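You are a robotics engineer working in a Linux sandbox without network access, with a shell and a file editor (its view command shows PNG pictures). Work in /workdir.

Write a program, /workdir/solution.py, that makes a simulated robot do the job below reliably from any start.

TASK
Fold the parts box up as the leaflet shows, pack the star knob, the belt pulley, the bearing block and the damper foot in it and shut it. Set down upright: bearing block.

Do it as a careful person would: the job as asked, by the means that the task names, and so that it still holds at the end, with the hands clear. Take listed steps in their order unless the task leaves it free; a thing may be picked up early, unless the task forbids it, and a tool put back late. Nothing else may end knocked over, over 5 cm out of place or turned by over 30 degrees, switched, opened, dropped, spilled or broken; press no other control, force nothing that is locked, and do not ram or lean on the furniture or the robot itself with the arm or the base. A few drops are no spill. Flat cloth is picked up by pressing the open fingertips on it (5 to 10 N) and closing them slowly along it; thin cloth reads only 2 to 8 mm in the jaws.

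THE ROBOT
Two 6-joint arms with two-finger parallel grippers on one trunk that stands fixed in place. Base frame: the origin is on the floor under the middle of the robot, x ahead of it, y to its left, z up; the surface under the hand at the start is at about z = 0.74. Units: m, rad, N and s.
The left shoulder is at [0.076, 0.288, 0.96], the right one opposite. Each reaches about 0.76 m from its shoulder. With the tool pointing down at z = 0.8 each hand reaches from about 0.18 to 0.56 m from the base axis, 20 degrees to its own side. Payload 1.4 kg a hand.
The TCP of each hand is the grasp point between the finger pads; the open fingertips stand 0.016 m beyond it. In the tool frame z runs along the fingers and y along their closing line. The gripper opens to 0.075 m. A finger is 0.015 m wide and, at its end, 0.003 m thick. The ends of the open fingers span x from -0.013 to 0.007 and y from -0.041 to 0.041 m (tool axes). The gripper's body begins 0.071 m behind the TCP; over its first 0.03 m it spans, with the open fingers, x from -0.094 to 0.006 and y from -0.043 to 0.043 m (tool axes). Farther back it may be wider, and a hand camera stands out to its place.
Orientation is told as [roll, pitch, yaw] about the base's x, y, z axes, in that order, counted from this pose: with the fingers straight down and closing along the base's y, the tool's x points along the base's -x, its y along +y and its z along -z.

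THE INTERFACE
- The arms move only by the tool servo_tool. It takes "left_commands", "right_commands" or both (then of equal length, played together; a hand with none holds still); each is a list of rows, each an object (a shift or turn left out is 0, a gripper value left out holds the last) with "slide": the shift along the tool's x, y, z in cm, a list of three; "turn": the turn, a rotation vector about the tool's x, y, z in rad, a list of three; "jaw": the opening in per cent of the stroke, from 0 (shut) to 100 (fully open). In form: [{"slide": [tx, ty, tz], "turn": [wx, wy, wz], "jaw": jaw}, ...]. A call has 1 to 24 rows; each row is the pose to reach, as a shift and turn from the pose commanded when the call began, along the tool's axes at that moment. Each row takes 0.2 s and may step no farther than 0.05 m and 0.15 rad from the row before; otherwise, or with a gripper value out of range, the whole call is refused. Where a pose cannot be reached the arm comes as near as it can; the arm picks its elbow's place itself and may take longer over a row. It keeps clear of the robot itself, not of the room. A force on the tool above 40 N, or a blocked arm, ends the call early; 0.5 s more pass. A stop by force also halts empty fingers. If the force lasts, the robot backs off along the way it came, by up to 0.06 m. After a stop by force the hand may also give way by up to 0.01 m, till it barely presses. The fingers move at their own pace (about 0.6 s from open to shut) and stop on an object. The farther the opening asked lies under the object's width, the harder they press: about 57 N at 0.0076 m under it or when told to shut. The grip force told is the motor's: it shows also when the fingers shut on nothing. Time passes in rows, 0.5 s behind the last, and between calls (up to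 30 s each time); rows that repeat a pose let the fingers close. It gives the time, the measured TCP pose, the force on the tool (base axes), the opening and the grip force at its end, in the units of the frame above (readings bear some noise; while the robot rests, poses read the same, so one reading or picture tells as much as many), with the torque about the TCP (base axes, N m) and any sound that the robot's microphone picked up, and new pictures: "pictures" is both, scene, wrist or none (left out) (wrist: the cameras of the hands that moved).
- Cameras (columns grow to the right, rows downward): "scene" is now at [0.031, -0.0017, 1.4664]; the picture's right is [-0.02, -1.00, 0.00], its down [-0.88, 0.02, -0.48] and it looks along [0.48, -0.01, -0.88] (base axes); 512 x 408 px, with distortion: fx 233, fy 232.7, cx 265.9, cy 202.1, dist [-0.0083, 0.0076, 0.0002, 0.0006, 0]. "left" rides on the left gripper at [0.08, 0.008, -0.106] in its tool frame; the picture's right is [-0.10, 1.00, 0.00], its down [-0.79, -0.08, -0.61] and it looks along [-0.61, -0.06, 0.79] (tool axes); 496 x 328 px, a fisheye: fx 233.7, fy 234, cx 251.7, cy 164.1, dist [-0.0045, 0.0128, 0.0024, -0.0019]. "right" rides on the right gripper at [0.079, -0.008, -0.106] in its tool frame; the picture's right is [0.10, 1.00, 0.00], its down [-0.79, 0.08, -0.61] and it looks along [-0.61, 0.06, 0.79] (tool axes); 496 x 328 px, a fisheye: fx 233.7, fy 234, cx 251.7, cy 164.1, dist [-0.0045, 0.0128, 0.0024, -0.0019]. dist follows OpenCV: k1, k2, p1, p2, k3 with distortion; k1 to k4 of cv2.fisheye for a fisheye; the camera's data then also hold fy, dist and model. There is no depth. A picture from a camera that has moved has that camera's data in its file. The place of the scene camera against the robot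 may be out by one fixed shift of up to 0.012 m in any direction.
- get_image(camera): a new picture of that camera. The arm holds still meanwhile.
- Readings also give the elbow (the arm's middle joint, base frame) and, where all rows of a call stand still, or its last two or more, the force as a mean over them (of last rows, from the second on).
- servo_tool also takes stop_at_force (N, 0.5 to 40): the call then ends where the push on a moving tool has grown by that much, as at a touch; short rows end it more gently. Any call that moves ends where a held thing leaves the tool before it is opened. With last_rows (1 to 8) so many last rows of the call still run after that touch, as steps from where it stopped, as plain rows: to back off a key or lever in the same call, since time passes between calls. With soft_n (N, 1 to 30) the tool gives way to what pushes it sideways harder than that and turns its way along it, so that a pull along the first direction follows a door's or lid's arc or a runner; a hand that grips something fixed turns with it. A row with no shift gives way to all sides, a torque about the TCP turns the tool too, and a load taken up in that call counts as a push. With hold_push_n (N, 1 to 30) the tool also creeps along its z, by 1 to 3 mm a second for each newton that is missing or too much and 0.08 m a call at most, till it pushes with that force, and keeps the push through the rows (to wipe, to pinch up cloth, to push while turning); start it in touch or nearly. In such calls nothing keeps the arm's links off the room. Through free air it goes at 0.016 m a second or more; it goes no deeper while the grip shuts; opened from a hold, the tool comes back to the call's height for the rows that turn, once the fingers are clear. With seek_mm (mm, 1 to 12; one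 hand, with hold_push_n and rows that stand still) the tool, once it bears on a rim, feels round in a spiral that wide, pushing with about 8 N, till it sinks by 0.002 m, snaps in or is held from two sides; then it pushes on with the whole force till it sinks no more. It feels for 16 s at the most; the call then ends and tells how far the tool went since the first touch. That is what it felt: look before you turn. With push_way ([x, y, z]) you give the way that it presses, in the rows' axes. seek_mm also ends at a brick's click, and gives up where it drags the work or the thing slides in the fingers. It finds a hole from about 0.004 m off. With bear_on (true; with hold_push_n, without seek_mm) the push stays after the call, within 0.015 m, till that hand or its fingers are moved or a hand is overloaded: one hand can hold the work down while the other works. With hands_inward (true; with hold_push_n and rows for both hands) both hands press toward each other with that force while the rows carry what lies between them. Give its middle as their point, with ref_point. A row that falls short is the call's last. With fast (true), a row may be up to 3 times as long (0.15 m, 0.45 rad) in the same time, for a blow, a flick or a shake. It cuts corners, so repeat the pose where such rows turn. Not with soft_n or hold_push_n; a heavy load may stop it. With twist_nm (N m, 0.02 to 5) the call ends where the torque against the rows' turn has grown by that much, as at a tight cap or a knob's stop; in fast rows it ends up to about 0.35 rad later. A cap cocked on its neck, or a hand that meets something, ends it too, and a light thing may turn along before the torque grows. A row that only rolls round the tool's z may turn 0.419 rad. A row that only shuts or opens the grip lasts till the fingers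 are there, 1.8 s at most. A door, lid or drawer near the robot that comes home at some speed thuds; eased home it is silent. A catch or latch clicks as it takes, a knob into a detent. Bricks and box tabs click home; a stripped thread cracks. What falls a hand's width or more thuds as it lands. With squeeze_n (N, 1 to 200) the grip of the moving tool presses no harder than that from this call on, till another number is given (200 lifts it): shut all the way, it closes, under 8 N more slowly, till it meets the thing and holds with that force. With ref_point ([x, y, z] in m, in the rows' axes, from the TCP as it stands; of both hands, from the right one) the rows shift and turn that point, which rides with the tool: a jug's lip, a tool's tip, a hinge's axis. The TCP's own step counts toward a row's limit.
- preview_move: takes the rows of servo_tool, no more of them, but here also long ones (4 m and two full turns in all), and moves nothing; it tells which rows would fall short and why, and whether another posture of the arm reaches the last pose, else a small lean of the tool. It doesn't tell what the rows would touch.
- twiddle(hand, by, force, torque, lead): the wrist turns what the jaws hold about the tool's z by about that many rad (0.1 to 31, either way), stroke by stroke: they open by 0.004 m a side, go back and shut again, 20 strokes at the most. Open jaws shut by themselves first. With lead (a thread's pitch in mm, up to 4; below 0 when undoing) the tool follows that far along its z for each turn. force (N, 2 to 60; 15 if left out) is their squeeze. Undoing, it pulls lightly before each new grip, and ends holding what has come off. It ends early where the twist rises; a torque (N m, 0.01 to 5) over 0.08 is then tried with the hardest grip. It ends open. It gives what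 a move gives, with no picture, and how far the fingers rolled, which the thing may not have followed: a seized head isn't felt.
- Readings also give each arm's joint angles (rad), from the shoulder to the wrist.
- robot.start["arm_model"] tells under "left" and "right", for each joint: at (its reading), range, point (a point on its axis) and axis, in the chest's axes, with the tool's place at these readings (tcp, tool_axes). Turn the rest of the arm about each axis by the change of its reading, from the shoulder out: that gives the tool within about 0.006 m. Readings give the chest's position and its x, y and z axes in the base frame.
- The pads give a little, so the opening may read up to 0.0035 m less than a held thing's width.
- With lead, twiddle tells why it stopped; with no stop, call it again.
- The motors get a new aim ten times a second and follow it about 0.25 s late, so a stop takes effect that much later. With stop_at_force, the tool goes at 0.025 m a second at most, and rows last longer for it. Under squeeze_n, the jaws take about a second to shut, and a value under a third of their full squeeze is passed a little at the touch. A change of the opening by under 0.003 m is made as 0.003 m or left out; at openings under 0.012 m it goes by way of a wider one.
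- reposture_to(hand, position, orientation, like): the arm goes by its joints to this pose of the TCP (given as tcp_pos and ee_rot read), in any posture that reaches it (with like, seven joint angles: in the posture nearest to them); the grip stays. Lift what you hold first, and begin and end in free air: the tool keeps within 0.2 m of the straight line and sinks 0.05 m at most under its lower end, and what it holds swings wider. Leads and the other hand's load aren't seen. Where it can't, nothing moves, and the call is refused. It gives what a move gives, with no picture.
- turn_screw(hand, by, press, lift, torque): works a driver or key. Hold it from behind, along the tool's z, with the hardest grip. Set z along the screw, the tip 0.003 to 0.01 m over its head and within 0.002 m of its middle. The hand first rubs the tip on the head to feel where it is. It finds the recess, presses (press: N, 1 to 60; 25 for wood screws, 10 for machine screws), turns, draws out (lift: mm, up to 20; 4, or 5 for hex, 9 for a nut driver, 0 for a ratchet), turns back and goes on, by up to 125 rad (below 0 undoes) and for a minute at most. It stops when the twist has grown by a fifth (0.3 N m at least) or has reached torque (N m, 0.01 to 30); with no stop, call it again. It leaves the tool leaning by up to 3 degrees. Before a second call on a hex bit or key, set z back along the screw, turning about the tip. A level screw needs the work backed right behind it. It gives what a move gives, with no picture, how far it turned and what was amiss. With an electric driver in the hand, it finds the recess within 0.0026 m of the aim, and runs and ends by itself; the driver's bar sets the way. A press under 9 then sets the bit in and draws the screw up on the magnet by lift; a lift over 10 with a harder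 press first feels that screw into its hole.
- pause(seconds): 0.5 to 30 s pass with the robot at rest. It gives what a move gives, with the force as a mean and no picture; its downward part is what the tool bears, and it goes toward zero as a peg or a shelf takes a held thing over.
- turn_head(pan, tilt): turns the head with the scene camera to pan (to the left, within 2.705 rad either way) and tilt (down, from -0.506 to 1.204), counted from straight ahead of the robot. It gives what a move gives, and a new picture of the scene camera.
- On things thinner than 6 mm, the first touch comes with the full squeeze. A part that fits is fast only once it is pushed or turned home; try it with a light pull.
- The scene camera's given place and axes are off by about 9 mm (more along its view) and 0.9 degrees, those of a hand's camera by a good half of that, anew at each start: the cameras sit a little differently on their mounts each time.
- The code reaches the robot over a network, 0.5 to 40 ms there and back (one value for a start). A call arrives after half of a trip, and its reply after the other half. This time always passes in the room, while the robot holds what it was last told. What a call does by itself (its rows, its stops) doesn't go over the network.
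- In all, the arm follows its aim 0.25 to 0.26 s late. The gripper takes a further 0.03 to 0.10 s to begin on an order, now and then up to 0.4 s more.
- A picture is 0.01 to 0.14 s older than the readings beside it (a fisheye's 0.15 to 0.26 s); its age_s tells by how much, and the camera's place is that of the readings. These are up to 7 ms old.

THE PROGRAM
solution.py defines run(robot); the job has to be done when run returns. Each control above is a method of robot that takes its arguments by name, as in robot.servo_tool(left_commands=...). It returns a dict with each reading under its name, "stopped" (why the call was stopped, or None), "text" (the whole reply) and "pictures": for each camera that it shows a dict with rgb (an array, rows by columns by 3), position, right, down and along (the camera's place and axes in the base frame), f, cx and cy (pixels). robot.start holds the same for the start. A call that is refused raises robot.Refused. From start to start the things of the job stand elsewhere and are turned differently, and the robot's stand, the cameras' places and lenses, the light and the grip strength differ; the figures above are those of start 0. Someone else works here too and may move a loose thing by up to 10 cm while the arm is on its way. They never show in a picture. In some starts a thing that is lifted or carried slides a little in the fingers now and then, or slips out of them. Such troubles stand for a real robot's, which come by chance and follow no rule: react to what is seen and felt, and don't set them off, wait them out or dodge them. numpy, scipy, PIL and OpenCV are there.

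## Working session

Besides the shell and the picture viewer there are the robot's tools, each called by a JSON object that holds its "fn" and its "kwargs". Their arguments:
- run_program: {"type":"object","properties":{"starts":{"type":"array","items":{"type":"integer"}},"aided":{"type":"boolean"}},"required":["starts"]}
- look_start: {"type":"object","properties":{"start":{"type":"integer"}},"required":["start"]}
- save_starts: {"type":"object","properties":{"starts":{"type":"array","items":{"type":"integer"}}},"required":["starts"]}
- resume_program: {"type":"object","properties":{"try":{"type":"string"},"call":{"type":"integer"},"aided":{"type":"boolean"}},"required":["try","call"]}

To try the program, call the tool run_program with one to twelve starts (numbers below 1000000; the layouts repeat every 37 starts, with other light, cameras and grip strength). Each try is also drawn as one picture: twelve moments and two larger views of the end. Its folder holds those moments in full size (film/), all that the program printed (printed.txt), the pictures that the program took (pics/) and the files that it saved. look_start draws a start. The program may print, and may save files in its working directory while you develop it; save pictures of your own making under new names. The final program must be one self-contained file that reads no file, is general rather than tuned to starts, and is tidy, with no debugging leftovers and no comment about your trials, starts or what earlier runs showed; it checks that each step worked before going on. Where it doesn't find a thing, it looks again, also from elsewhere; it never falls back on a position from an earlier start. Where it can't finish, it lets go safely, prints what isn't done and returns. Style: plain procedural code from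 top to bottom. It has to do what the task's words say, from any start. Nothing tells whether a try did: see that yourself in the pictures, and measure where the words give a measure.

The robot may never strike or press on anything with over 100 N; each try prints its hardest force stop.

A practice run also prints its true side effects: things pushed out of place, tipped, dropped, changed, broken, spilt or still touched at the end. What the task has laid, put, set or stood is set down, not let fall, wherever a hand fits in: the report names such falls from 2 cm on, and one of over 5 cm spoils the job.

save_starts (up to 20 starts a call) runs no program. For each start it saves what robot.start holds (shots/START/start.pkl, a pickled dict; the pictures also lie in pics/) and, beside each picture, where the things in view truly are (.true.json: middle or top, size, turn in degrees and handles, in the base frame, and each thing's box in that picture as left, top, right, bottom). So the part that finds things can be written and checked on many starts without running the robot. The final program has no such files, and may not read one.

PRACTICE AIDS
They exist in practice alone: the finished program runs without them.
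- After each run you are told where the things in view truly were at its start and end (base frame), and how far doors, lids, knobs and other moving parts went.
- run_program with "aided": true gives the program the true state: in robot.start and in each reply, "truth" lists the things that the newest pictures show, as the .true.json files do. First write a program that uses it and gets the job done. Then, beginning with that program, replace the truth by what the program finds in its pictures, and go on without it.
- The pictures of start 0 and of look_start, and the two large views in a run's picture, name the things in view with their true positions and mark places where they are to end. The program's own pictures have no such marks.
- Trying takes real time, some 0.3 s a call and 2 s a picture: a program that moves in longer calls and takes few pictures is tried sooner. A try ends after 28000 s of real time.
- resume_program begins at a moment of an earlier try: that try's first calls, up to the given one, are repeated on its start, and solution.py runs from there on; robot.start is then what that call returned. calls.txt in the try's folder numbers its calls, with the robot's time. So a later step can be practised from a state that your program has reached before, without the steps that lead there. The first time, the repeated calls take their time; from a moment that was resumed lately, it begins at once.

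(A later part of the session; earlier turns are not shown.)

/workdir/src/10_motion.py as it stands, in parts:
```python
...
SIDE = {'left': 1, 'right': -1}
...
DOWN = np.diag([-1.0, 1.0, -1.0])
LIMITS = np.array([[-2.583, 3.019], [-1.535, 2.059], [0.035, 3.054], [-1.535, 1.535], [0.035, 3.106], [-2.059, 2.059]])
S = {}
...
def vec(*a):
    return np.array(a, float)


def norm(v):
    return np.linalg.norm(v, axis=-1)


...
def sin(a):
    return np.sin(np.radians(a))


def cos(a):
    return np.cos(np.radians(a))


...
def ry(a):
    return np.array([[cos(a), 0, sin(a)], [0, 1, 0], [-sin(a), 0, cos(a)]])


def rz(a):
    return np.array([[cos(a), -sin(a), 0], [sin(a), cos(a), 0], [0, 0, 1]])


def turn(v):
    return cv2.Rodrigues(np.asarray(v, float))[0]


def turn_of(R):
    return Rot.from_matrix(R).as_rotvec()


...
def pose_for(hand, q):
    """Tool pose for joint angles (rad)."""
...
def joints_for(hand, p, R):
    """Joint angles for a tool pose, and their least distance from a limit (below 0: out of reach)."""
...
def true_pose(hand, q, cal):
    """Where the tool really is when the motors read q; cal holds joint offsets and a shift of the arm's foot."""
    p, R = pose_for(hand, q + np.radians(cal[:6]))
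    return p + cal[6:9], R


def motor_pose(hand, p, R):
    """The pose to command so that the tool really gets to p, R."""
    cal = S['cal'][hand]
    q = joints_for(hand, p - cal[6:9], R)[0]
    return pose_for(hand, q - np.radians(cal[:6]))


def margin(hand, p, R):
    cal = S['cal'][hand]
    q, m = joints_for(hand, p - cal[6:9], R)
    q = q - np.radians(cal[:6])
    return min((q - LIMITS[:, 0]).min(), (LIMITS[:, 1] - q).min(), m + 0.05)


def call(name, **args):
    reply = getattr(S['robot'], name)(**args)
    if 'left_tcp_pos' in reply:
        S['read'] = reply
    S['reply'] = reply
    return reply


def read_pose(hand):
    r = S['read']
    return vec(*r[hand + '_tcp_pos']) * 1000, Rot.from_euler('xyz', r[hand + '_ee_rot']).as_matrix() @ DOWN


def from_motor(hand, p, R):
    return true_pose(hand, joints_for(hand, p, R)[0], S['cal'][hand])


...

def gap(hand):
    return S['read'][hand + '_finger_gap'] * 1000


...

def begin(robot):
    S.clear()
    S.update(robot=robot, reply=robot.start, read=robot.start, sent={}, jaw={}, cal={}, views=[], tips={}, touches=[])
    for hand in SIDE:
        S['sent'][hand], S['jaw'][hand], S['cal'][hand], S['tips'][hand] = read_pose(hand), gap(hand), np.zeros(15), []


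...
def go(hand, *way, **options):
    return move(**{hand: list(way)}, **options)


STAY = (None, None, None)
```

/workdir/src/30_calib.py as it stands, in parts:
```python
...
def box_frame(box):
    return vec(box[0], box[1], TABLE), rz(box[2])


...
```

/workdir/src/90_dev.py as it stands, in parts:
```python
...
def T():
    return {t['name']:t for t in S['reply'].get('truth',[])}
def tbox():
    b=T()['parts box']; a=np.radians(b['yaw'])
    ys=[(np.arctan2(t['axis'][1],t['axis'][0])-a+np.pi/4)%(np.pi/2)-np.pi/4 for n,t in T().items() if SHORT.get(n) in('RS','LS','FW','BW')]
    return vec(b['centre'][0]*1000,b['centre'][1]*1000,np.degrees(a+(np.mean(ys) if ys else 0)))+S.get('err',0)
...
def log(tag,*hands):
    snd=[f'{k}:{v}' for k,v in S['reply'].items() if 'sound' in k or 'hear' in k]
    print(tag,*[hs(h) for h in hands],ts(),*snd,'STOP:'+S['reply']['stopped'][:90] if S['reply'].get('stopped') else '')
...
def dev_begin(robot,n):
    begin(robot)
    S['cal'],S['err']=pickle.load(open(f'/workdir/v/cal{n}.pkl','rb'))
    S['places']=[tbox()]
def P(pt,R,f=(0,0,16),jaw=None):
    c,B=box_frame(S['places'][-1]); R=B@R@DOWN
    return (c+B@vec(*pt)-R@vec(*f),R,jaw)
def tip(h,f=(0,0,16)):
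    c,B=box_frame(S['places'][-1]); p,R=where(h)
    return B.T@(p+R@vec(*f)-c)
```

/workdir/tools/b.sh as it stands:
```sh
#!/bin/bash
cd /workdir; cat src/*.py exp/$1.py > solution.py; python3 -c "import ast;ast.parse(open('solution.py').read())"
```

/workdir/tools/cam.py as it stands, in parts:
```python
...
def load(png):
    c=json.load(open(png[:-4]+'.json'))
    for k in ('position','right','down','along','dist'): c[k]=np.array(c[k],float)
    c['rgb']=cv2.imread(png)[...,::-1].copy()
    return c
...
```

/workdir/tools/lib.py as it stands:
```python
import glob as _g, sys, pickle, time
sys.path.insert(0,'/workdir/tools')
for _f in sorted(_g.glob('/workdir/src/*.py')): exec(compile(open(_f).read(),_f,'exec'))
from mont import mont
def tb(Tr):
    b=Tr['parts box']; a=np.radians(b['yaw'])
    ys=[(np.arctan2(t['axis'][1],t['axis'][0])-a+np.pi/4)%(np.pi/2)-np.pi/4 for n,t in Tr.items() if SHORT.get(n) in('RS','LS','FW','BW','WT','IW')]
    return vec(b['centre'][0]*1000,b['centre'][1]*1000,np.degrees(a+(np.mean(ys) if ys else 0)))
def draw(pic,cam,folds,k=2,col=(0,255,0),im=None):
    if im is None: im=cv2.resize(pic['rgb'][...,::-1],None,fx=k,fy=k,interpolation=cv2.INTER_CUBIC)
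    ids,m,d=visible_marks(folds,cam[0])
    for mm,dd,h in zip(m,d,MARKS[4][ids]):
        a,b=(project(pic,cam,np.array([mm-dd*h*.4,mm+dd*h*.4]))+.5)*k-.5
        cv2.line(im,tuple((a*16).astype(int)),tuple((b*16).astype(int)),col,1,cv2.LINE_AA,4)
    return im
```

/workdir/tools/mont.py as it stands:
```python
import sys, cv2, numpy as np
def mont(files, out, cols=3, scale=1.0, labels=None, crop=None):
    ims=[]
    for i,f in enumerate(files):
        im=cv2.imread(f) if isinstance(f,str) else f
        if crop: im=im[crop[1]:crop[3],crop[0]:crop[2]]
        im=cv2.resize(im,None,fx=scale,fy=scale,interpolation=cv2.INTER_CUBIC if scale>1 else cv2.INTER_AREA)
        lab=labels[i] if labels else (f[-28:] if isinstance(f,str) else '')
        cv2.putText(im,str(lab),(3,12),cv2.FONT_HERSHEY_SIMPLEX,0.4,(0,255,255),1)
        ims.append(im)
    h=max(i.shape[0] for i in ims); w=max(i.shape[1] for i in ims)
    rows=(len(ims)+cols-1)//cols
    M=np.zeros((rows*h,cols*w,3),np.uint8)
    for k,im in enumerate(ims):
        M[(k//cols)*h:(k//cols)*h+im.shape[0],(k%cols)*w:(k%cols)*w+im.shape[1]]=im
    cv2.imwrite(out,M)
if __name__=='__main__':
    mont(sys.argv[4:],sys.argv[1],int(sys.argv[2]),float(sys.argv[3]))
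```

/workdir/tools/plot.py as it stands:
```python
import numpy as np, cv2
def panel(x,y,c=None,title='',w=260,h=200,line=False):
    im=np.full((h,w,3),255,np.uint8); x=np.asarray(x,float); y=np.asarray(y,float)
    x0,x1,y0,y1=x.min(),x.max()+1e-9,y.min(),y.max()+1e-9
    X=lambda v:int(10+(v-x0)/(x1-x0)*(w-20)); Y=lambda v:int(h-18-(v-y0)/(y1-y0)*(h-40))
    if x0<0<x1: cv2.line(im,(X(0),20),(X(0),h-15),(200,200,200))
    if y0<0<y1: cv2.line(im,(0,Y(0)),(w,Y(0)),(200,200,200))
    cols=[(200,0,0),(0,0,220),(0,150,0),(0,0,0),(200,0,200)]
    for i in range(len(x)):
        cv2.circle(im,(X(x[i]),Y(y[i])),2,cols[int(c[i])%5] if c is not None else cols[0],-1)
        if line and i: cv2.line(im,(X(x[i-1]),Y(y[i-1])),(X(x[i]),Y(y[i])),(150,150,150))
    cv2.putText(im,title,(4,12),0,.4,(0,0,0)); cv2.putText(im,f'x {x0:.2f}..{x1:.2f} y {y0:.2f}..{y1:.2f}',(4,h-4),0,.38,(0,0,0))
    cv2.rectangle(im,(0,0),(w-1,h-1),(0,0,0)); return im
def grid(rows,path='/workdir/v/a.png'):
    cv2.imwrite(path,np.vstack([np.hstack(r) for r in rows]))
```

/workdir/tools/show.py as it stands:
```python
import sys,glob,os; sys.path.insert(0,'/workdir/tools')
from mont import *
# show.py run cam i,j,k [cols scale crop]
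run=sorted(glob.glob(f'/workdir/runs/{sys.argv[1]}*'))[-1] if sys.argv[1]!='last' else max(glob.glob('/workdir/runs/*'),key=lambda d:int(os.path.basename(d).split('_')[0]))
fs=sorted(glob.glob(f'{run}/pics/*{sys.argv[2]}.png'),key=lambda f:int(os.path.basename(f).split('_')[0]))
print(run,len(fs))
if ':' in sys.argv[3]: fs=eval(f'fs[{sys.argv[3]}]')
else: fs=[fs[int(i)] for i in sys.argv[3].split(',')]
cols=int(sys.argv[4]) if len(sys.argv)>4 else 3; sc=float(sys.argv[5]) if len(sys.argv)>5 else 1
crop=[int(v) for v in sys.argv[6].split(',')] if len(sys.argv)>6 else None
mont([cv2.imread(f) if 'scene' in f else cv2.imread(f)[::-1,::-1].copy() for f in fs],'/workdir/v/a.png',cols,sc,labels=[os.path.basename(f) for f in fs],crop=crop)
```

View /workdir/v/a.png

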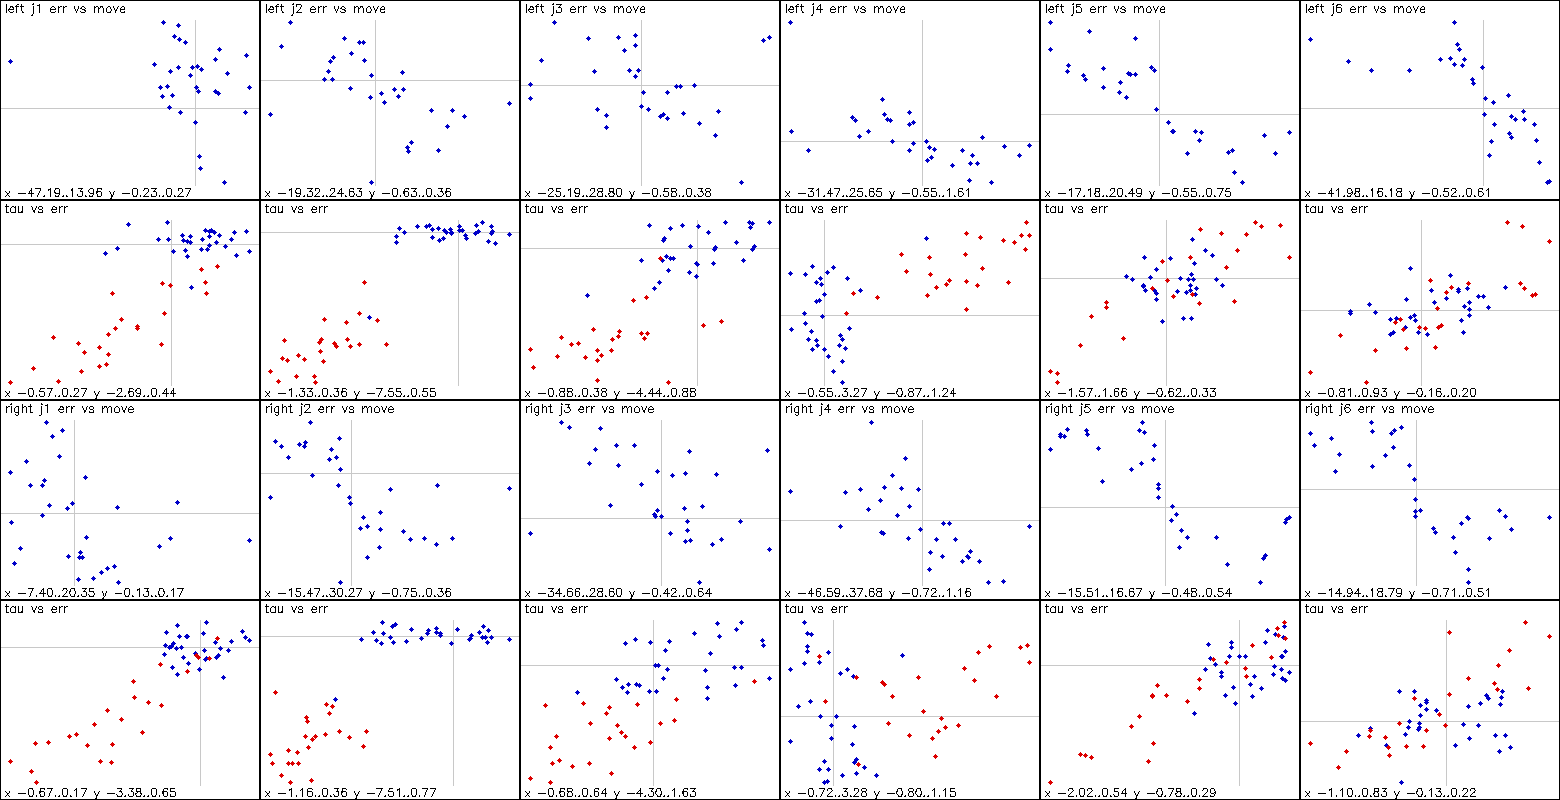

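```bash
cd /workdir
cat > exp/e5.py <<'E'
def run(robot):
    dev_begin(robot,27)
    def at(tilt,jaw,x=82,z=3,j=None):
        return P((x,0,z),ry(tilt)@rz(90),(0,jaw/2,16),jaw if j is None else j)
    print(at(0,50)[1])
    go('right',at(3,56,z=50),at(3,56,z=12))
    go('right',at(3,56,z=-10),step=4,stop_at_force=6,pictures='wrist'); log('touch','right')
    print(tip('right',(0,28,16)),tip('right',(0,-28,16)))
    z0=tip('right',(0,28,16))[2]-1.5
    go('right',at(3,56,z=z0),at(3,44,z=z0),STAY,STAY,squeeze_n=8,pictures='wrist'); log('close','right')
    for t in (-5,-12,-20,-30,-40):
        go('right',at(t,44,z=z0,j=36),STAY,pictures='wrist'); log(t,'right')
    go('right',at(-40,54,z=z0),STAY,STAY,pictures='wrist'); log('open','right')
    call('pause',seconds=5); call('get_image',camera='right'); log('wait')
E
tools/b.sh e5
```

```text
(no output)
```

{"fn": "run_program", "kwargs": {"starts": [27], "aided": true}}

```text
start 27: the program ran to its end; ended at 15 s after 11 calls; force stops 0; side effects: none; picture: runs/013_start27/film.png
truly, at the start (base frame, m): parts box middle [0.356, 0.091, 0.741], turned -85.0 degrees; star knob middle [0.448, -0.259, 0.756], turned 90.0 degrees; parts box inside top [0.357, 0.091, 0.743], turned -85.0 degrees; belt pulley middle [0.448, -0.187, 0.755], turned 90.0 degrees; bearing block middle [0.35, -0.259, 0.758], turned 180.0 degrees; damper foot middle [0.35, -0.187, 0.756], turned 90.0 degrees; parts box front wall middle [0.263, 0.083, 0.741], turned to -0.0 degrees (shut 90.0, open 0.0); parts box wall top middle [0.238, 0.08, 0.741], turned to -0.0 degrees (shut 90.0, open 0.0); parts box inner wall middle [0.214, 0.078, 0.741], turned to -0.0 degrees (shut 90.0, open 0.0); parts box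 right front ear middle [0.271, -0.025, 0.741], turned to -0.0 degrees (shut 90.0, open 0.0); parts box right side middle [0.366, -0.016, 0.741], turned to 0.0 degrees (shut 90.0, open 0.0); parts box left front ear middle [0.251, 0.19, 0.741], turned to -0.0 degrees (shut 90.0, open 0.0); parts box left side middle [0.346, 0.199, 0.741], turned to 0.0 degrees (shut 90.0, open 0.0); parts box back wall middle [0.448, 0.1, 0.741], turned to -0.0 degrees (shut 90.0, open 0.0); parts box right back ear middle [0.458, -0.008, 0.741], turned to 0.0 degrees (shut 90.0, open 0.0); order tray middle [0.398, -0.223, 0.747], turned 90.0 degrees
truly, at the end (base frame, m): parts box middle [0.356, 0.091, 0.741], turned -85.0 degrees; star knob middle [0.448, -0.259, 0.756], turned 90.0 degrees; parts box inside top [0.357, 0.091, 0.743], turned -85.0 degrees; belt pulley middle [0.448, -0.187, 0.755], turned 90.0 degrees; bearing block middle [0.35, -0.259, 0.758], turned 180.0 degrees; damper foot middle [0.35, -0.187, 0.756], turned 90.0 degrees; parts box right side middle [0.366, -0.016, 0.741], turned to 0.0 degrees (shut 90.0, open 0.0); parts box right front ear middle [0.271, -0.025, 0.741], turned to -0.0 degrees (shut 90.0, open 0.0); parts box right back ear middle [0.458, -0.008, 0.741], turned to 0.0 degrees (shut 90.0, open 0.0); order tray middle [0.398, -0.223, 0.747], turned 90.0 degrees; parts box front wall middle [0.263, 0.083, 0.741], turned to -0.0 degrees (shut 90.0, open 0.0); parts box wall top middle [0.238, 0.08, 0.741], turned to -0.0 degrees (shut 90.0, open 0.0); parts box inner wall middle [0.214, 0.078, 0.741], turned to -0.0 degrees (shut 90.0, open 0.0); parts box back wall middle [0.448, 0.1, 0.741], turned to -0.0 degrees (shut 90.0, open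 0.0); parts box right lid wing middle [0.548, 0.011, 0.741], turned to 0.0 degrees (shut 90.0, open 0.0); parts box left front ear middle [0.251, 0.19, 0.741], turned to -0.0 degrees (shut 90.0, open 0.0)
truly, parts that move: parts box front wall turns from 90 (shut) to 0 (open) degrees: -0 at the start, -0 to -0 on the way, -0 at the end; parts box wall top turns from 90 (shut) to 0 (open) degrees: -0 at the start, -0 to -0 on the way, -0 at the end; parts box inner wall turns from 90 (shut) to 0 (open) degrees: -0 at the start, -0 to -0 on the way, -0 at the end; parts box right front ear turns from 90 (shut) to 0 (open) degrees: -0 at the start, -0 to -0 on the way, -0 at the end; parts box right side turns from 90 (shut) to 0 (open) degrees: 0 at the start, 0 to 0 on the way, 0 at the end; parts box left front ear turns from 90 (shut) to 0 (open) degrees: -0 at the start, -0 to -0 on the way, -0 at the end; parts box left side turns from 90 (shut) to 0 (open) degrees: 0 at the start, 0 to 0 on the way, 0 at the end; parts box back wall turns from 90 (shut) to 0 (open) degrees: -0 at the start, -0 to -0 on the way, -0 at the end
[[-1.  -0.1  0. ]
 [-0.1  1.   0. ]
 [ 0.   0.  -1. ]]
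touch r e[ 49.5 -17.8  80.5] F[0 1 2] g56 [356 91 -85]  
[131.9 -17.9  69.9] [187.9 -18.   68.2]
close r e[ 55.6 -17.3  20. ] F[ 0  0 -2] g56 [356 91 -85]  
-5 r e[ 57.  -18.   17.7] F[ 1  0 -1] g46 [356 91 -85]  
-12 r e[ 59.3 -17.8  15.5] F[ 0 -1 -2] g37 [356 91 -85]  
-20 r e[ 62.2 -17.8  13.2] F[ 1 -1  0] g37 [356 91 -85]  
-30 r e[ 64.4 -15.8  11.4] F[ 0  0 -1] g37 [356 91 -85]  
-40 r e[48.5  3.  13.1] F[1 0 0] g37 [356 91 -85]  
open r e[49.4  2.9 10.3] F[ 0  0 -1] g54 [356 91 -85]  
wait [356 91 -85]
```

```bash
cd /workdir && cat >> src/90_dev.py <<'E'
def park(h):
    go(h,(vec(250,400*SIDE[h],970),DOWN,None))
E
sed -i "s/    print(at(0,50)\[1\])/    park('left')/" exp/e5.py && tools/b.sh e5
```

```text
(no output)
```

{"fn": "run_program", "kwargs": {"starts": [27], "aided": true}}

```text
start 27: the program ran to its end; ended at 22 s after 12 calls; force stops 1, the hardest at 44 N; side effects: order box is still touched; picture: runs/014_start27/film.png
truly, at the start (base frame, m): parts box middle [0.356, 0.091, 0.741], turned -85.0 degrees; star knob middle [0.448, -0.259, 0.756], turned 90.0 degrees; parts box inside top [0.357, 0.091, 0.743], turned -85.0 degrees; belt pulley middle [0.448, -0.187, 0.755], turned 90.0 degrees; bearing block middle [0.35, -0.259, 0.758], turned 180.0 degrees; damper foot middle [0.35, -0.187, 0.756], turned 90.0 degrees; parts box front wall middle [0.263, 0.083, 0.741], turned to -0.0 degrees (shut 90.0, open 0.0); parts box wall top middle [0.238, 0.08, 0.741], turned to -0.0 degrees (shut 90.0, open 0.0); parts box inner wall middle [0.214, 0.078, 0.741], turned to -0.0 degrees (shut 90.0, open 0.0); parts box right front ear middle [0.271, -0.025, 0.741], turned to -0.0 degrees (shut 90.0, open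 0.0); parts box right side middle [0.366, -0.016, 0.741], turned to 0.0 degrees (shut 90.0, open 0.0); parts box left front ear middle [0.251, 0.19, 0.741], turned to -0.0 degrees (shut 90.0, open 0.0); parts box left side middle [0.346, 0.199, 0.741], turned to 0.0 degrees (shut 90.0, open 0.0); parts box back wall middle [0.448, 0.1, 0.741], turned to -0.0 degrees (shut 90.0, open 0.0); parts box right back ear middle [0.458, -0.008, 0.741], turned to 0.0 degrees (shut 90.0, open 0.0); order tray middle [0.398, -0.223, 0.747], turned 90.0 degrees
truly, at the end (base frame, m): parts box middle [0.373, 0.119, 0.741], turned -90.0 degrees; star knob middle [0.448, -0.259, 0.756], turned 90.0 degrees; parts box inside top [0.375, 0.12, 0.743], turned -90.0 degrees; belt pulley middle [0.448, -0.187, 0.755], turned 90.0 degrees; bearing block middle [0.35, -0.259, 0.758], turned 180.0 degrees; damper foot middle [0.35, -0.187, 0.756], turned 90.0 degrees; parts box right side middle [0.374, 0.011, 0.742], turned to 0.1 degrees (shut 90.0, open 0.0); parts box right back ear middle [0.466, 0.012, 0.742], turned to 0.2 degrees (shut 90.0, open 0.0); parts box back wall middle [0.467, 0.12, 0.742], turned to 0.0 degrees (shut 90.0, open 0.0); parts box right front ear middle [0.278, 0.011, 0.742], turned to 0.1 degrees (shut 90.0, open 0.0); parts box right lid wing middle [0.558, 0.022, 0.742], turned to 0.0 degrees (shut 90.0, open 0.0); parts box front wall middle [0.28, 0.119, 0.742], turned to 0.1 degrees (shut 90.0, open 0.0); parts box lid middle [0.555, 0.12, 0.742], turned to -0.0 degrees (shut 90.0, open 0.0); parts box wall top middle [0.255, 0.119, 0.742], turned to 0.0 degrees (shut 90.0, open 0.0); parts box left side middle [0.373, 0.228, 0.742], turned to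 0.1 degrees (shut 90.0, open 0.0); parts box inner wall middle [0.231, 0.119, 0.742], turned to 0.0 degrees (shut 90.0, open 0.0)
truly, parts that move: parts box front wall turns from 90 (shut) to 0 (open) degrees: -0 at the start, -0 to 0.1 on the way, 0.1 at the end; parts box wall top turns from 90 (shut) to 0 (open) degrees: -0 at the start, -0 to -0 on the way, 0 at the end; parts box inner wall turns from 90 (shut) to 0 (open) degrees: -0 at the start, -0 to -0 on the way, 0 at the end; parts box right front ear turns from 90 (shut) to 0 (open) degrees: -0 at the start, -0 to 0.1 on the way, 0.1 at the end; parts box right side turns from 90 (shut) to 0 (open) degrees: 0 at the start, 0 to 0.7 on the way, 0.1 at the end; parts box left front ear turns from 90 (shut) to 0 (open) degrees: -0 at the start, -0 to -0 on the way, -0 at the end; parts box left side turns from 90 (shut) to 0 (open) degrees: 0 at the start, 0 to 0.1 on the way, 0.1 at the end; parts box back wall turns from 90 (shut) to 0 (open) degrees: -0 at the start, -0 to -0 on the way, 0 at the end
touch r e[0. 0. 0.] F[ 2 -3  0] g56 [356 91 -85]  STOP:stopped in row 5 (right hand): the force on the tool changed by as much as was asked; the 
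[82.7  1.2  3.2] [138.6   1.2   0.4]
close r e[-0.1 -0.5  0.9] F[ 3 -2  2] g46 [355 94 -85]  
-5 r e[-0.5 -0.3  0.9] F[ 3 -3  1] g37 [355 97 -85] RS1 
-12 r e[-0.4 -0.7  1.4] F[ 2 -3  0] g37 [355 97 -85] RS1 
-20 r e[-0.3 -1.4  1. ] F[ 5 -3  3] g37 [355 97 -85] RS1 
-30 r e[0. 0. 0.] F[ 2 -2  0] g37 [355 103 -85]  STOP:stopped in row 3 (right hand): the force on the tool passed its limit at 44 N (the reading
-40 r e[0. 0. 0.] F[ 4 -4  1] g37 [372 118 -87]  STOP:stopped in row 3 (right hand): the arm was blocked (hand on something outside); the comman
open r e[-54.2  66.2  -3.5] F[-3  4 13] g50 [374 120 -90]  
wait [373 119 -90]
```

```bash
cd /workdir && python tools/show.py last right 1:9 4 0.8
```

```text
/workdir/runs/014_start27 10
```

View /workdir/v/a.png

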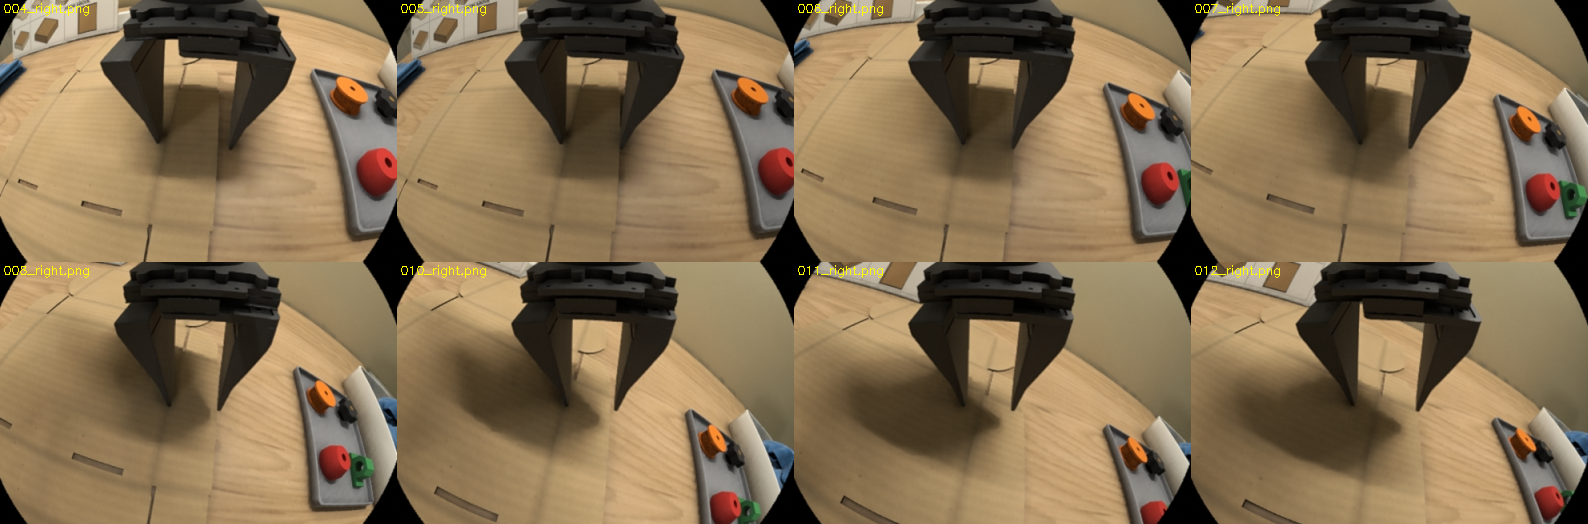

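View /workdir/runs/014_start27/film.png

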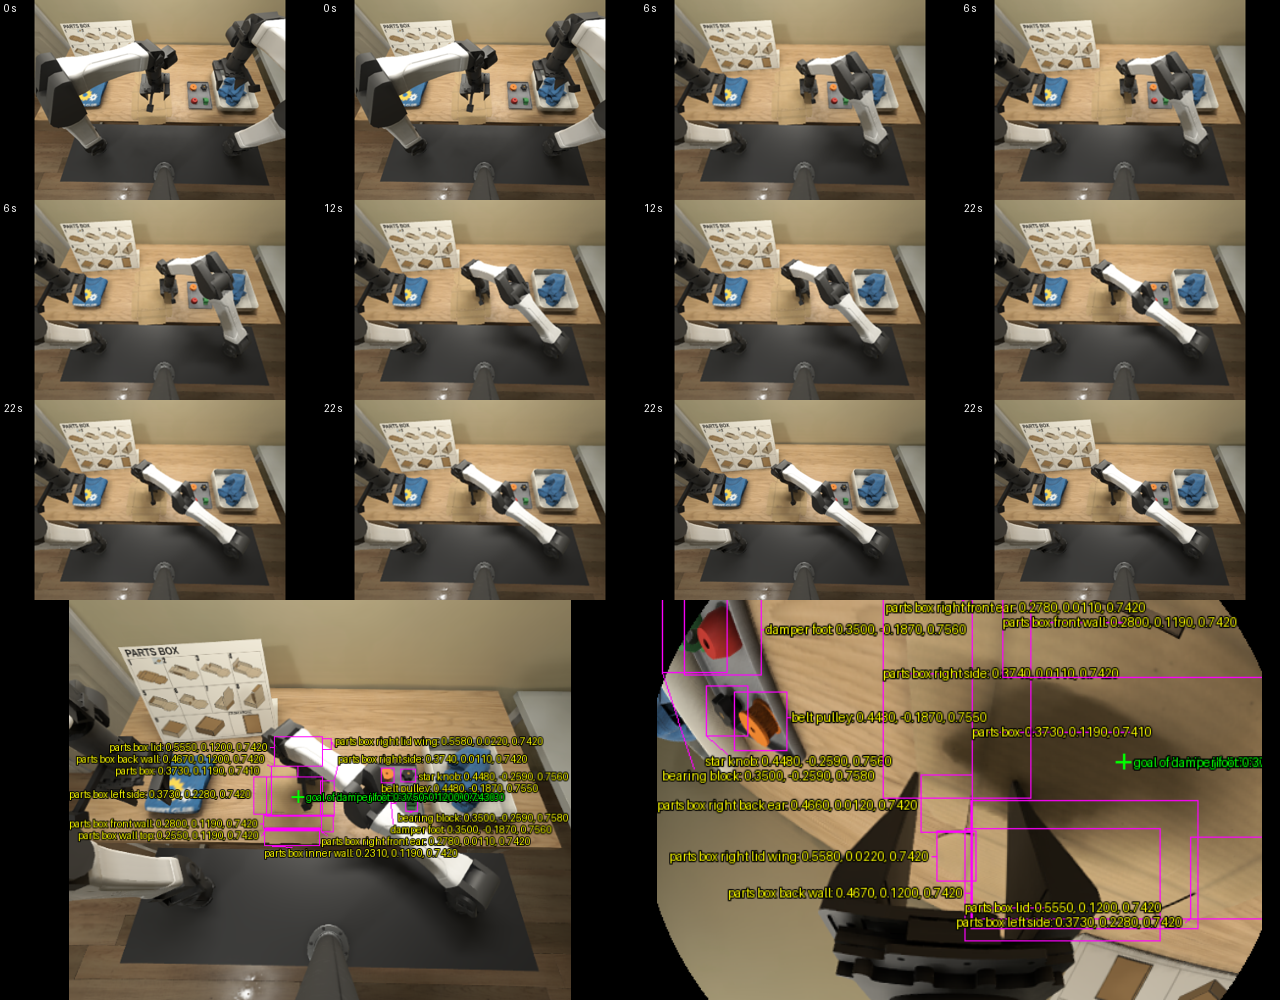

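```bash
cd /workdir && cat > tools/t6.py <<'E'
exec(open('/workdir/tools/lib.py').read())
from plot import *
np.set_printoptions(precision=2,suppress=True,linewidth=200)
D=pickle.load(open('runs/012_start27/d.pkl','rb'))
rows=[]
for h in ('left','right'):
    d=[x for x in D if x[0]==h]; X=[];E=[];Q=[]; s=np.zeros(6)
    prev=d[0][3]
    for x in d[1:31]:
        (p0,R0),(p1,R1)=pose_for(h,prev),pose_for(h,x[3]); w=turn_of(R0.T@R1); q=prev
        for t in np.linspace(0,1,30):
            q2=joints_for(h,p0+(p1-p0)*t,R0@turn(w*t))[0]; s=np.clip(s+np.degrees(q2-q)/0.35,-1,1); q=q2
        X.append(s); E.append(np.degrees(x[4]-x[3])); Q.append(np.degrees(x[3])); prev=x[3]
    X,E,Q=map(np.array,(X,E,Q)); r=[]
    for j in range(6):
        c=np.polyfit(X[:,j],E[:,j],1); res=E[:,j]-np.polyval(c,X[:,j]); print(h,j,c,res.std().round(2),E[:,j].std().round(2))
        r.append(panel(Q[:,j],res,X[:,j]>0,f'{h} {j+1} res vs q'))
    rows.append(r)
grid(rows)
E
python tools/t6.py
```

```text
left 0 [-0.04  0.08] 0.11 0.12
left 1 [-0.16 -0.04] 0.14 0.21
left 2 [-0.09 -0.02] 0.16 0.19
left 3 [-0.2  -0.01] 0.18 0.27
left 4 [-0.31  0.06] 0.13 0.33
left 5 [-0.25  0.09] 0.15 0.29
right 0 [-0.05 -0.01] 0.07 0.09
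right 1 [-0.25 -0.13] 0.13 0.27
right 2 [-0.14  0.19] 0.23 0.27
right 3 [-0.29 -0.1 ] 0.24 0.37
right 4 [-0.27  0.09] 0.13 0.29
right 5 [-0.34 -0.  ] 0.14 0.35
```

View /workdir/v/a.png

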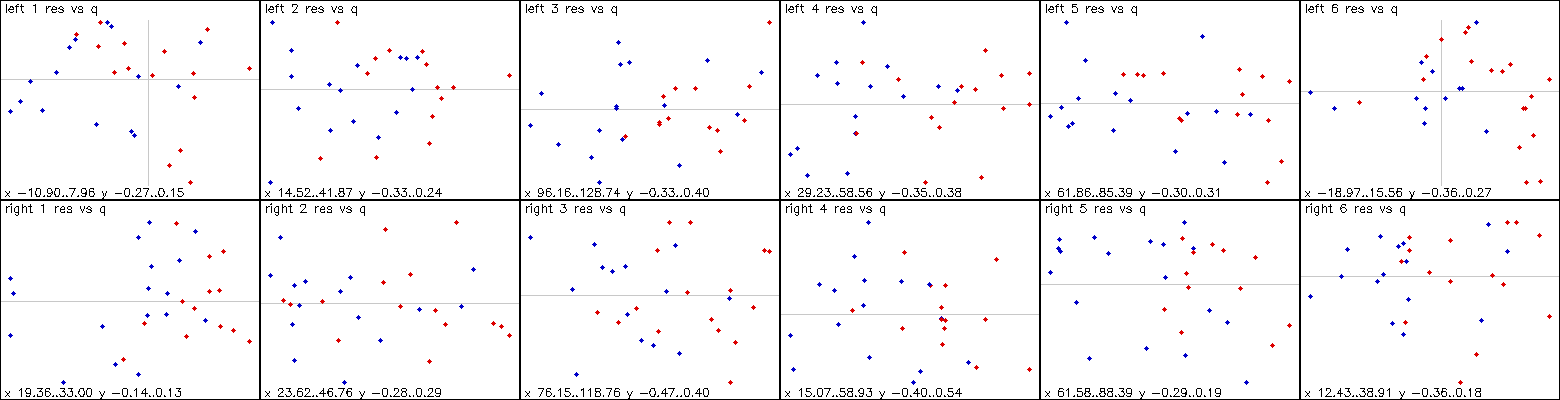

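```bash
cd /workdir && python - <<'E'
s=open('src/10_motion.py').read()
a=s.index('def motor_pose'); b=s.index('def call(')
s=s[:a]+'''def motor_joints(hand, p, R):
    """What the motors have to read so that the tool really is at p, R, and the least distance from a limit."""
    cal = S['cal'][hand]
    q, room = joints_for(hand, p - cal[6:9], R)
    q = q - np.radians(cal[:6])
    return q, min((q - LIMITS[:, 0]).min(), (LIMITS[:, 1] - q).min(), room + 0.05)


def give(hand, q, load):
    """How far the soft joints yield when the tool exerts a load (force in N, torque about the TCP in N mm)."""
    if not load.any():
        return np.zeros(6)
    p, R = pose_for(hand, q)
    moved = [pose_for(hand, q + step) for step in np.eye(6) * 1e-4]
    return vec(*[np.r_[a - p, (A @ R.T)[[2, 0, 1], [1, 2, 0]]] @ load for a, A in moved]) * 10 / STIFFNESS


'''+s[b:]
a=s.index('def from_motor'); b=s.index('def gap(')
s=s[:a]+'''def read_joints(hand):
    return joints_for(hand, *read_pose(hand))[0]


def where(hand):
    return true_pose(hand, read_joints(hand), S['cal'][hand])


def aim(hand):
    return true_pose(hand, S['aim'][hand], S['cal'][hand])


'''+s[b:]
a=s.index('def begin(')
s=s[:a]+'''def rest_at(hand, q):
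    S['aim'][hand], S['sent'][hand], S['load'][hand], S['trim'][hand] = q, pose_for(hand, q), np.zeros(6), np.zeros(6)


def begin(robot):
    S.clear()
    S.update(robot=robot, reply=robot.start, read=robot.start, views=[], touches=[])
    S.update({key: {} for key in ('aim', 'sent', 'load', 'trim', 'lag', 'jaw', 'cal', 'tips')})
    for hand in SIDE:
        rest_at(hand, read_joints(hand))
        S['jaw'][hand], S['cal'][hand], S['tips'][hand], S['lag'][hand] = gap(hand), np.zeros(15), [], np.zeros(6)


def jump(hand, p, R):
    """Go through free air to a pose, by the joints."""
    q = motor_joints(hand, p, R)[0]
    p, R = pose_for(hand, q)
    call('reposture_to', hand=hand, position=(p / 1000).tolist(), orientation=Rot.from_matrix(R @ DOWN).as_euler('xyz').tolist())
    rest_at(hand, q)


def command(hand, p, R, opening, load):
    """The pose to send so that the tool, in spite of friction and softness, is at p, R and exerts the load."""
    q = motor_joints(hand, p, R)[0]
    S['lag'][hand] = np.clip(S['lag'][hand] + q - S['aim'][hand], -FRICTION, FRICTION)
    S['aim'][hand], S['jaw'][hand], S['load'][hand] = q, opening, load
    return (*pose_for(hand, q + give(hand, q, load) + S['lag'][hand] + S['trim'][hand]), opening)


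def move(left=None, right=None, step=30, **options):
    """Play lists of poses (position, rotation, opening, load; None: unchanged); pose i of both lists is reached together."""
    ways = {h: w for h, w in (('left', left), ('right', right)) if w}
    rows = {h: [] for h in ways}
    last = {h: (*aim(h), S['jaw'][h], S['load'][h]) for h in ways}
    for i in range(max(len(w) for w in ways.values())):
        goal = {h: [old if new is None else new for new, old in zip(w[min(i, len(w) - 1)], last[h])] for h, w in ways.items()}
        n = max(max((norm(goal[h][0] - last[h][0]) + norm(goal[h][3][:3] - last[h][3][:3])) / step,
                    norm(turn_of(last[h][1].T @ goal[h][1])) / 0.12) for h in ways)
        n = max(1, int(np.ceil(n - 1e-3)))
        for h in ways:
            (p0, R0, j0, f0), (p1, R1, j1, f1) = last[h], goal[h]
            w = turn_of(R0.T @ R1)
            rows[h] += [command(h, p0 + (p1 - p0) * t, R0 @ turn(w * t), j0 + (j1 - j0) * t, f0 + (f1 - f0) * t) for t in np.arange(1, n + 1) / n]
        last = goal
    for first in range(0, len(next(iter(rows.values()))), 24):
        args = dict(options)
        for h in ways:
            p0, R0 = S['sent'][h]
            part = rows[h][first:first + 24]
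            args[h + '_commands'] = [{'slide': (R0.T @ (p - p0) / 10).tolist(), 'turn': turn_of(R0.T @ R).tolist(),
                                      'jaw': float(np.clip(j / 0.75, 0, 100))} for p, R, j in part]
            S['sent'][h] = part[-1][:2]
        if call('servo_tool', **args)['stopped']:
            for h in ways:
                rest_at(h, read_joints(h))
            return False
    return True


def go(hand, *way, **options):
    return move(**{hand: list(way)}, **options)


def settle(*hands, **options):
    """In free air: take out what the joints still lack of their aim."""
    for hand in hands:
        S['trim'][hand] = np.clip(S['trim'][hand] + S['aim'][hand] - read_joints(hand), -0.015, 0.015)
    return move(**{hand: [STAY] for hand in hands}, **options)


STAY = (None, None, None, None)
'''
s=s.replace("S = {}\n","STIFFNESS = np.array([270.0, 330, 280, 20, 22, 10])\nFRICTION = np.radians([0.05, 0.2, 0.12, 0.25, 0.29, 0.29])\nS = {}\n")
open('src/10_motion.py','w').write(s)
s=open('src/90_dev.py').read()
s=s.replace('''def P(pt,R,f=(0,0,16),jaw=None):
    c,B=box_frame(S['places'][-1]); R=B@R@DOWN
    return (c+B@vec(*pt)-R@vec(*f),R,jaw)''','''def P(pt,R,f=(0,0,16),jaw=None,push=(0,0,0)):
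    c,B=box_frame(S['places'][-1]); R=B@R@DOWN; F=B@vec(*push)
    return (c+B@vec(*pt)-R@vec(*f),R,jaw,np.r_[F,np.cross(R@vec(*f),F)])''').replace("DOWN,None))","DOWN,None,np.zeros(6)))")
open('src/90_dev.py','w').write(s)
E
cat > exp/e5.py <<'E'
def run(robot):
    dev_begin(robot,27)
    def at(tilt,jaw,x=80,z=3,j=None,push=(0,0,0)):
        return P((x,0,z),ry(tilt)@rz(90),(0,jaw/2,16),jaw if j is None else j,push)
    park('left')
    go('right',at(2,57,z=50),at(2,57,z=8)); log('above','right'); settle('right'); log('settled','right')
    F=(0,0,-10)
    go('right',at(2,57,z=3),at(2,57,push=F),step=4,pictures='wrist'); log('touch','right')
    print(tip('right',(0,28.5,16)),tip('right',(0,-28.5,16)))
    go('right',at(2,49,push=F,j=44),STAY,STAY,squeeze_n=6,pictures='wrist'); log('close','right')
    for t in (-2,-6,-12,-20):
        go('right',at(t,48,j=36,push=F),STAY,pictures='wrist'); log(t,'right')
    go('right',at(-20,58,push=F),STAY,STAY,pictures='wrist'); log('open','right')
    call('pause',seconds=5); call('get_image',camera='right'); log('wait')
E
tools/b.sh e5
```

```text
(no output)
```

{"fn": "run_program", "kwargs": {"starts": [27], "aided": true}}

```text
start 27: the program ran to its end; ended at 21 s after 12 calls; force stops 0; side effects: order box is still touched; picture: runs/015_start27/film.png
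truly, at the start (base frame, m): parts box middle [0.356, 0.091, 0.741], turned -85.0 degrees; star knob middle [0.448, -0.259, 0.756], turned 90.0 degrees; parts box inside top [0.357, 0.091, 0.743], turned -85.0 degrees; belt pulley middle [0.448, -0.187, 0.755], turned 90.0 degrees; bearing block middle [0.35, -0.259, 0.758], turned 180.0 degrees; damper foot middle [0.35, -0.187, 0.756], turned 90.0 degrees; parts box front wall middle [0.263, 0.083, 0.741], turned to -0.0 degrees (shut 90.0, open 0.0); parts box wall top middle [0.238, 0.08, 0.741], turned to -0.0 degrees (shut 90.0, open 0.0); parts box inner wall middle [0.214, 0.078, 0.741], turned to -0.0 degrees (shut 90.0, open 0.0); parts box right front ear middle [0.271, -0.025, 0.741], turned to -0.0 degrees (shut 90.0, open 0.0); parts box right side middle [0.366, -0.016, 0.741], turned to 0.0 degrees (shut 90.0, open 0.0); parts box left front ear middle [0.251, 0.19, 0.741], turned to -0.0 degrees (shut 90.0, open 0.0); parts box left side middle [0.346, 0.199, 0.741], turned to 0.0 degrees (shut 90.0, open 0.0); parts box back wall middle [0.448, 0.1, 0.741], turned to -0.0 degrees (shut 90.0, open 0.0); parts box right back ear middle [0.458, -0.008, 0.741], turned to 0.0 degrees (shut 90.0, open 0.0); order tray middle [0.398, -0.223, 0.747], turned 90.0 degrees
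truly, at the end (base frame, m): parts box middle [0.356, 0.088, 0.741], turned -85.0 degrees; star knob middle [0.448, -0.259, 0.756], turned 90.0 degrees; parts box inside top [0.357, 0.089, 0.743], turned -85.0 degrees; belt pulley middle [0.448, -0.187, 0.755], turned 90.0 degrees; bearing block middle [0.35, -0.259, 0.758], turned 180.0 degrees; damper foot middle [0.35, -0.187, 0.756], turned 90.0 degrees; parts box right side middle [0.366, -0.019, 0.742], turned to 0.0 degrees (shut 90.0, open 0.0); parts box right back ear middle [0.458, -0.01, 0.742], turned to 0.0 degrees (shut 90.0, open 0.0); parts box right front ear middle [0.271, -0.028, 0.742], turned to 0.0 degrees (shut 90.0, open 0.0); parts box front wall middle [0.263, 0.08, 0.742], turned to 0.0 degrees (shut 90.0, open 0.0); parts box back wall middle [0.448, 0.097, 0.742], turned to 0.0 degrees (shut 90.0, open 0.0); parts box wall top middle [0.238, 0.077, 0.742], turned to -0.0 degrees (shut 90.0, open 0.0); parts box inner wall middle [0.214, 0.075, 0.742], turned to -0.0 degrees (shut 90.0, open 0.0); parts box right lid wing middle [0.548, 0.008, 0.742], turned to 0.0 degrees (shut 90.0, open 0.0); parts box lid middle [0.536, 0.106, 0.742], turned to -0.0 degrees (shut 90.0, open 0.0); parts box left side middle [0.345, 0.196, 0.742], turned to 0.0 degrees (shut 90.0, open 0.0)
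truly, parts that move: parts box front wall turns from 90 (shut) to 0 (open) degrees: -0 at the start, -0 to -0 on the way, 0 at the end; parts box wall top turns from 90 (shut) to 0 (open) degrees: -0 at the start, -0 to -0 on the way, -0 at the end; parts box inner wall turns from 90 (shut) to 0 (open) degrees: -0 at the start, -0 to -0 on the way, -0 at the end; parts box right front ear turns from 90 (shut) to 0 (open) degrees: -0 at the start, -0 to -0 on the way, 0 at the end; parts box right side turns from 90 (shut) to 0 (open) degrees: 0 at the start, 0 to 9.7 on the way, 0 at the end; parts box left front ear turns from 90 (shut) to 0 (open) degrees: -0 at the start, -0 to -0 on the way, -0 at the end; parts box left side turns from 90 (shut) to 0 (open) degrees: 0 at the start, 0 to 0 on the way, 0 at the end; parts box back wall turns from 90 (shut) to 0 (open) degrees: -0 at the start, -0 to -0 on the way, 0 at the end
above r e[-0.1  0.7 -0.2] F[1 0 1] g57 [356 91 -85]  
settled r e[ 0.7 -1.5 -1.5] F[ 0  1 -1] g57 [356 91 -85]  
touch r e[ 1.3 -1.8 -1.4] F[ 1  1 10] g57 [356 91 -85]  
[81.4 -1.9  1.5] [138.3  -1.9  -0.4]
close r e[ 2.  -1.9 -1.7] F[ 3 -1 10] g49 [356 90 -85]  
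-2 r e[ 2.4 -1.5 -1.4] F[ 3  0 10] g49 [356 90 -85] RS5 
-6 r e[ 2.4 -1.9 -1.2] F[ 2  0 11] g49 [356 90 -85] RS10 
-12 r e[-0.3 -1.5 -2.1] F[ 1 -1  9] g36 [356 89 -85]  
-20 r e[-0.1 -1.6 -2.4] F[ 1 -2  9] g35 [356 88 -85]  
open r e[ 4.6 -0.4  0.2] F[-3  4 10] g58 [356 88 -85]  
wait [356 88 -85]
```

```bash
cd /workdir
cat > exp/e6.py <<'E'
def run(robot):
    dev_begin(robot,27)
    RL=ry(-20)@rz(90)
    for tilt,N in ((20,8),(5,8),(20,15),(40,10)):
        print('--- tilt',tilt,'N',N)
        R=ry(tilt)@rz(90); f=(0,-15,16)
        move(left=[P((-65,0,60),RL,jaw=0),P((-65,0,3),RL),P((-65,0,3),RL,push=(N,0,-20))],
             right=[P((137,0,60),R,f,30),P((137,0,6),R,f),P((137,0,6),R,f)])
        go('right',P((137,0,0),R,f),P((137,0,0),R,f,push=(0,0,-5)),P((129.5,0,0),R,f,push=(-N,0,-2)),STAY,step=5,pictures='wrist'); log('in','right')
        def arc(a): return P((86.5+43*cos(a),0,43*sin(a)),R,f,push=(-N*cos(a)-1.5*sin(a),0,-N*sin(a)+1.5*cos(a)))
        for a in (1,4,10,20,30,45):
            go('right',arc(a),step=3,pictures='wrist'); log(a,'right')
        move(right=[P((150,0,40),R,f)],left=[P((-65,0,3),RL),P((-65,0,60),RL)],pictures='wrist'); log('free')
        S['places']=[tbox()]
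        if T()['parts box right side']['now']>3: break
E
tools/b.sh e6
```

```text
(no output)
```

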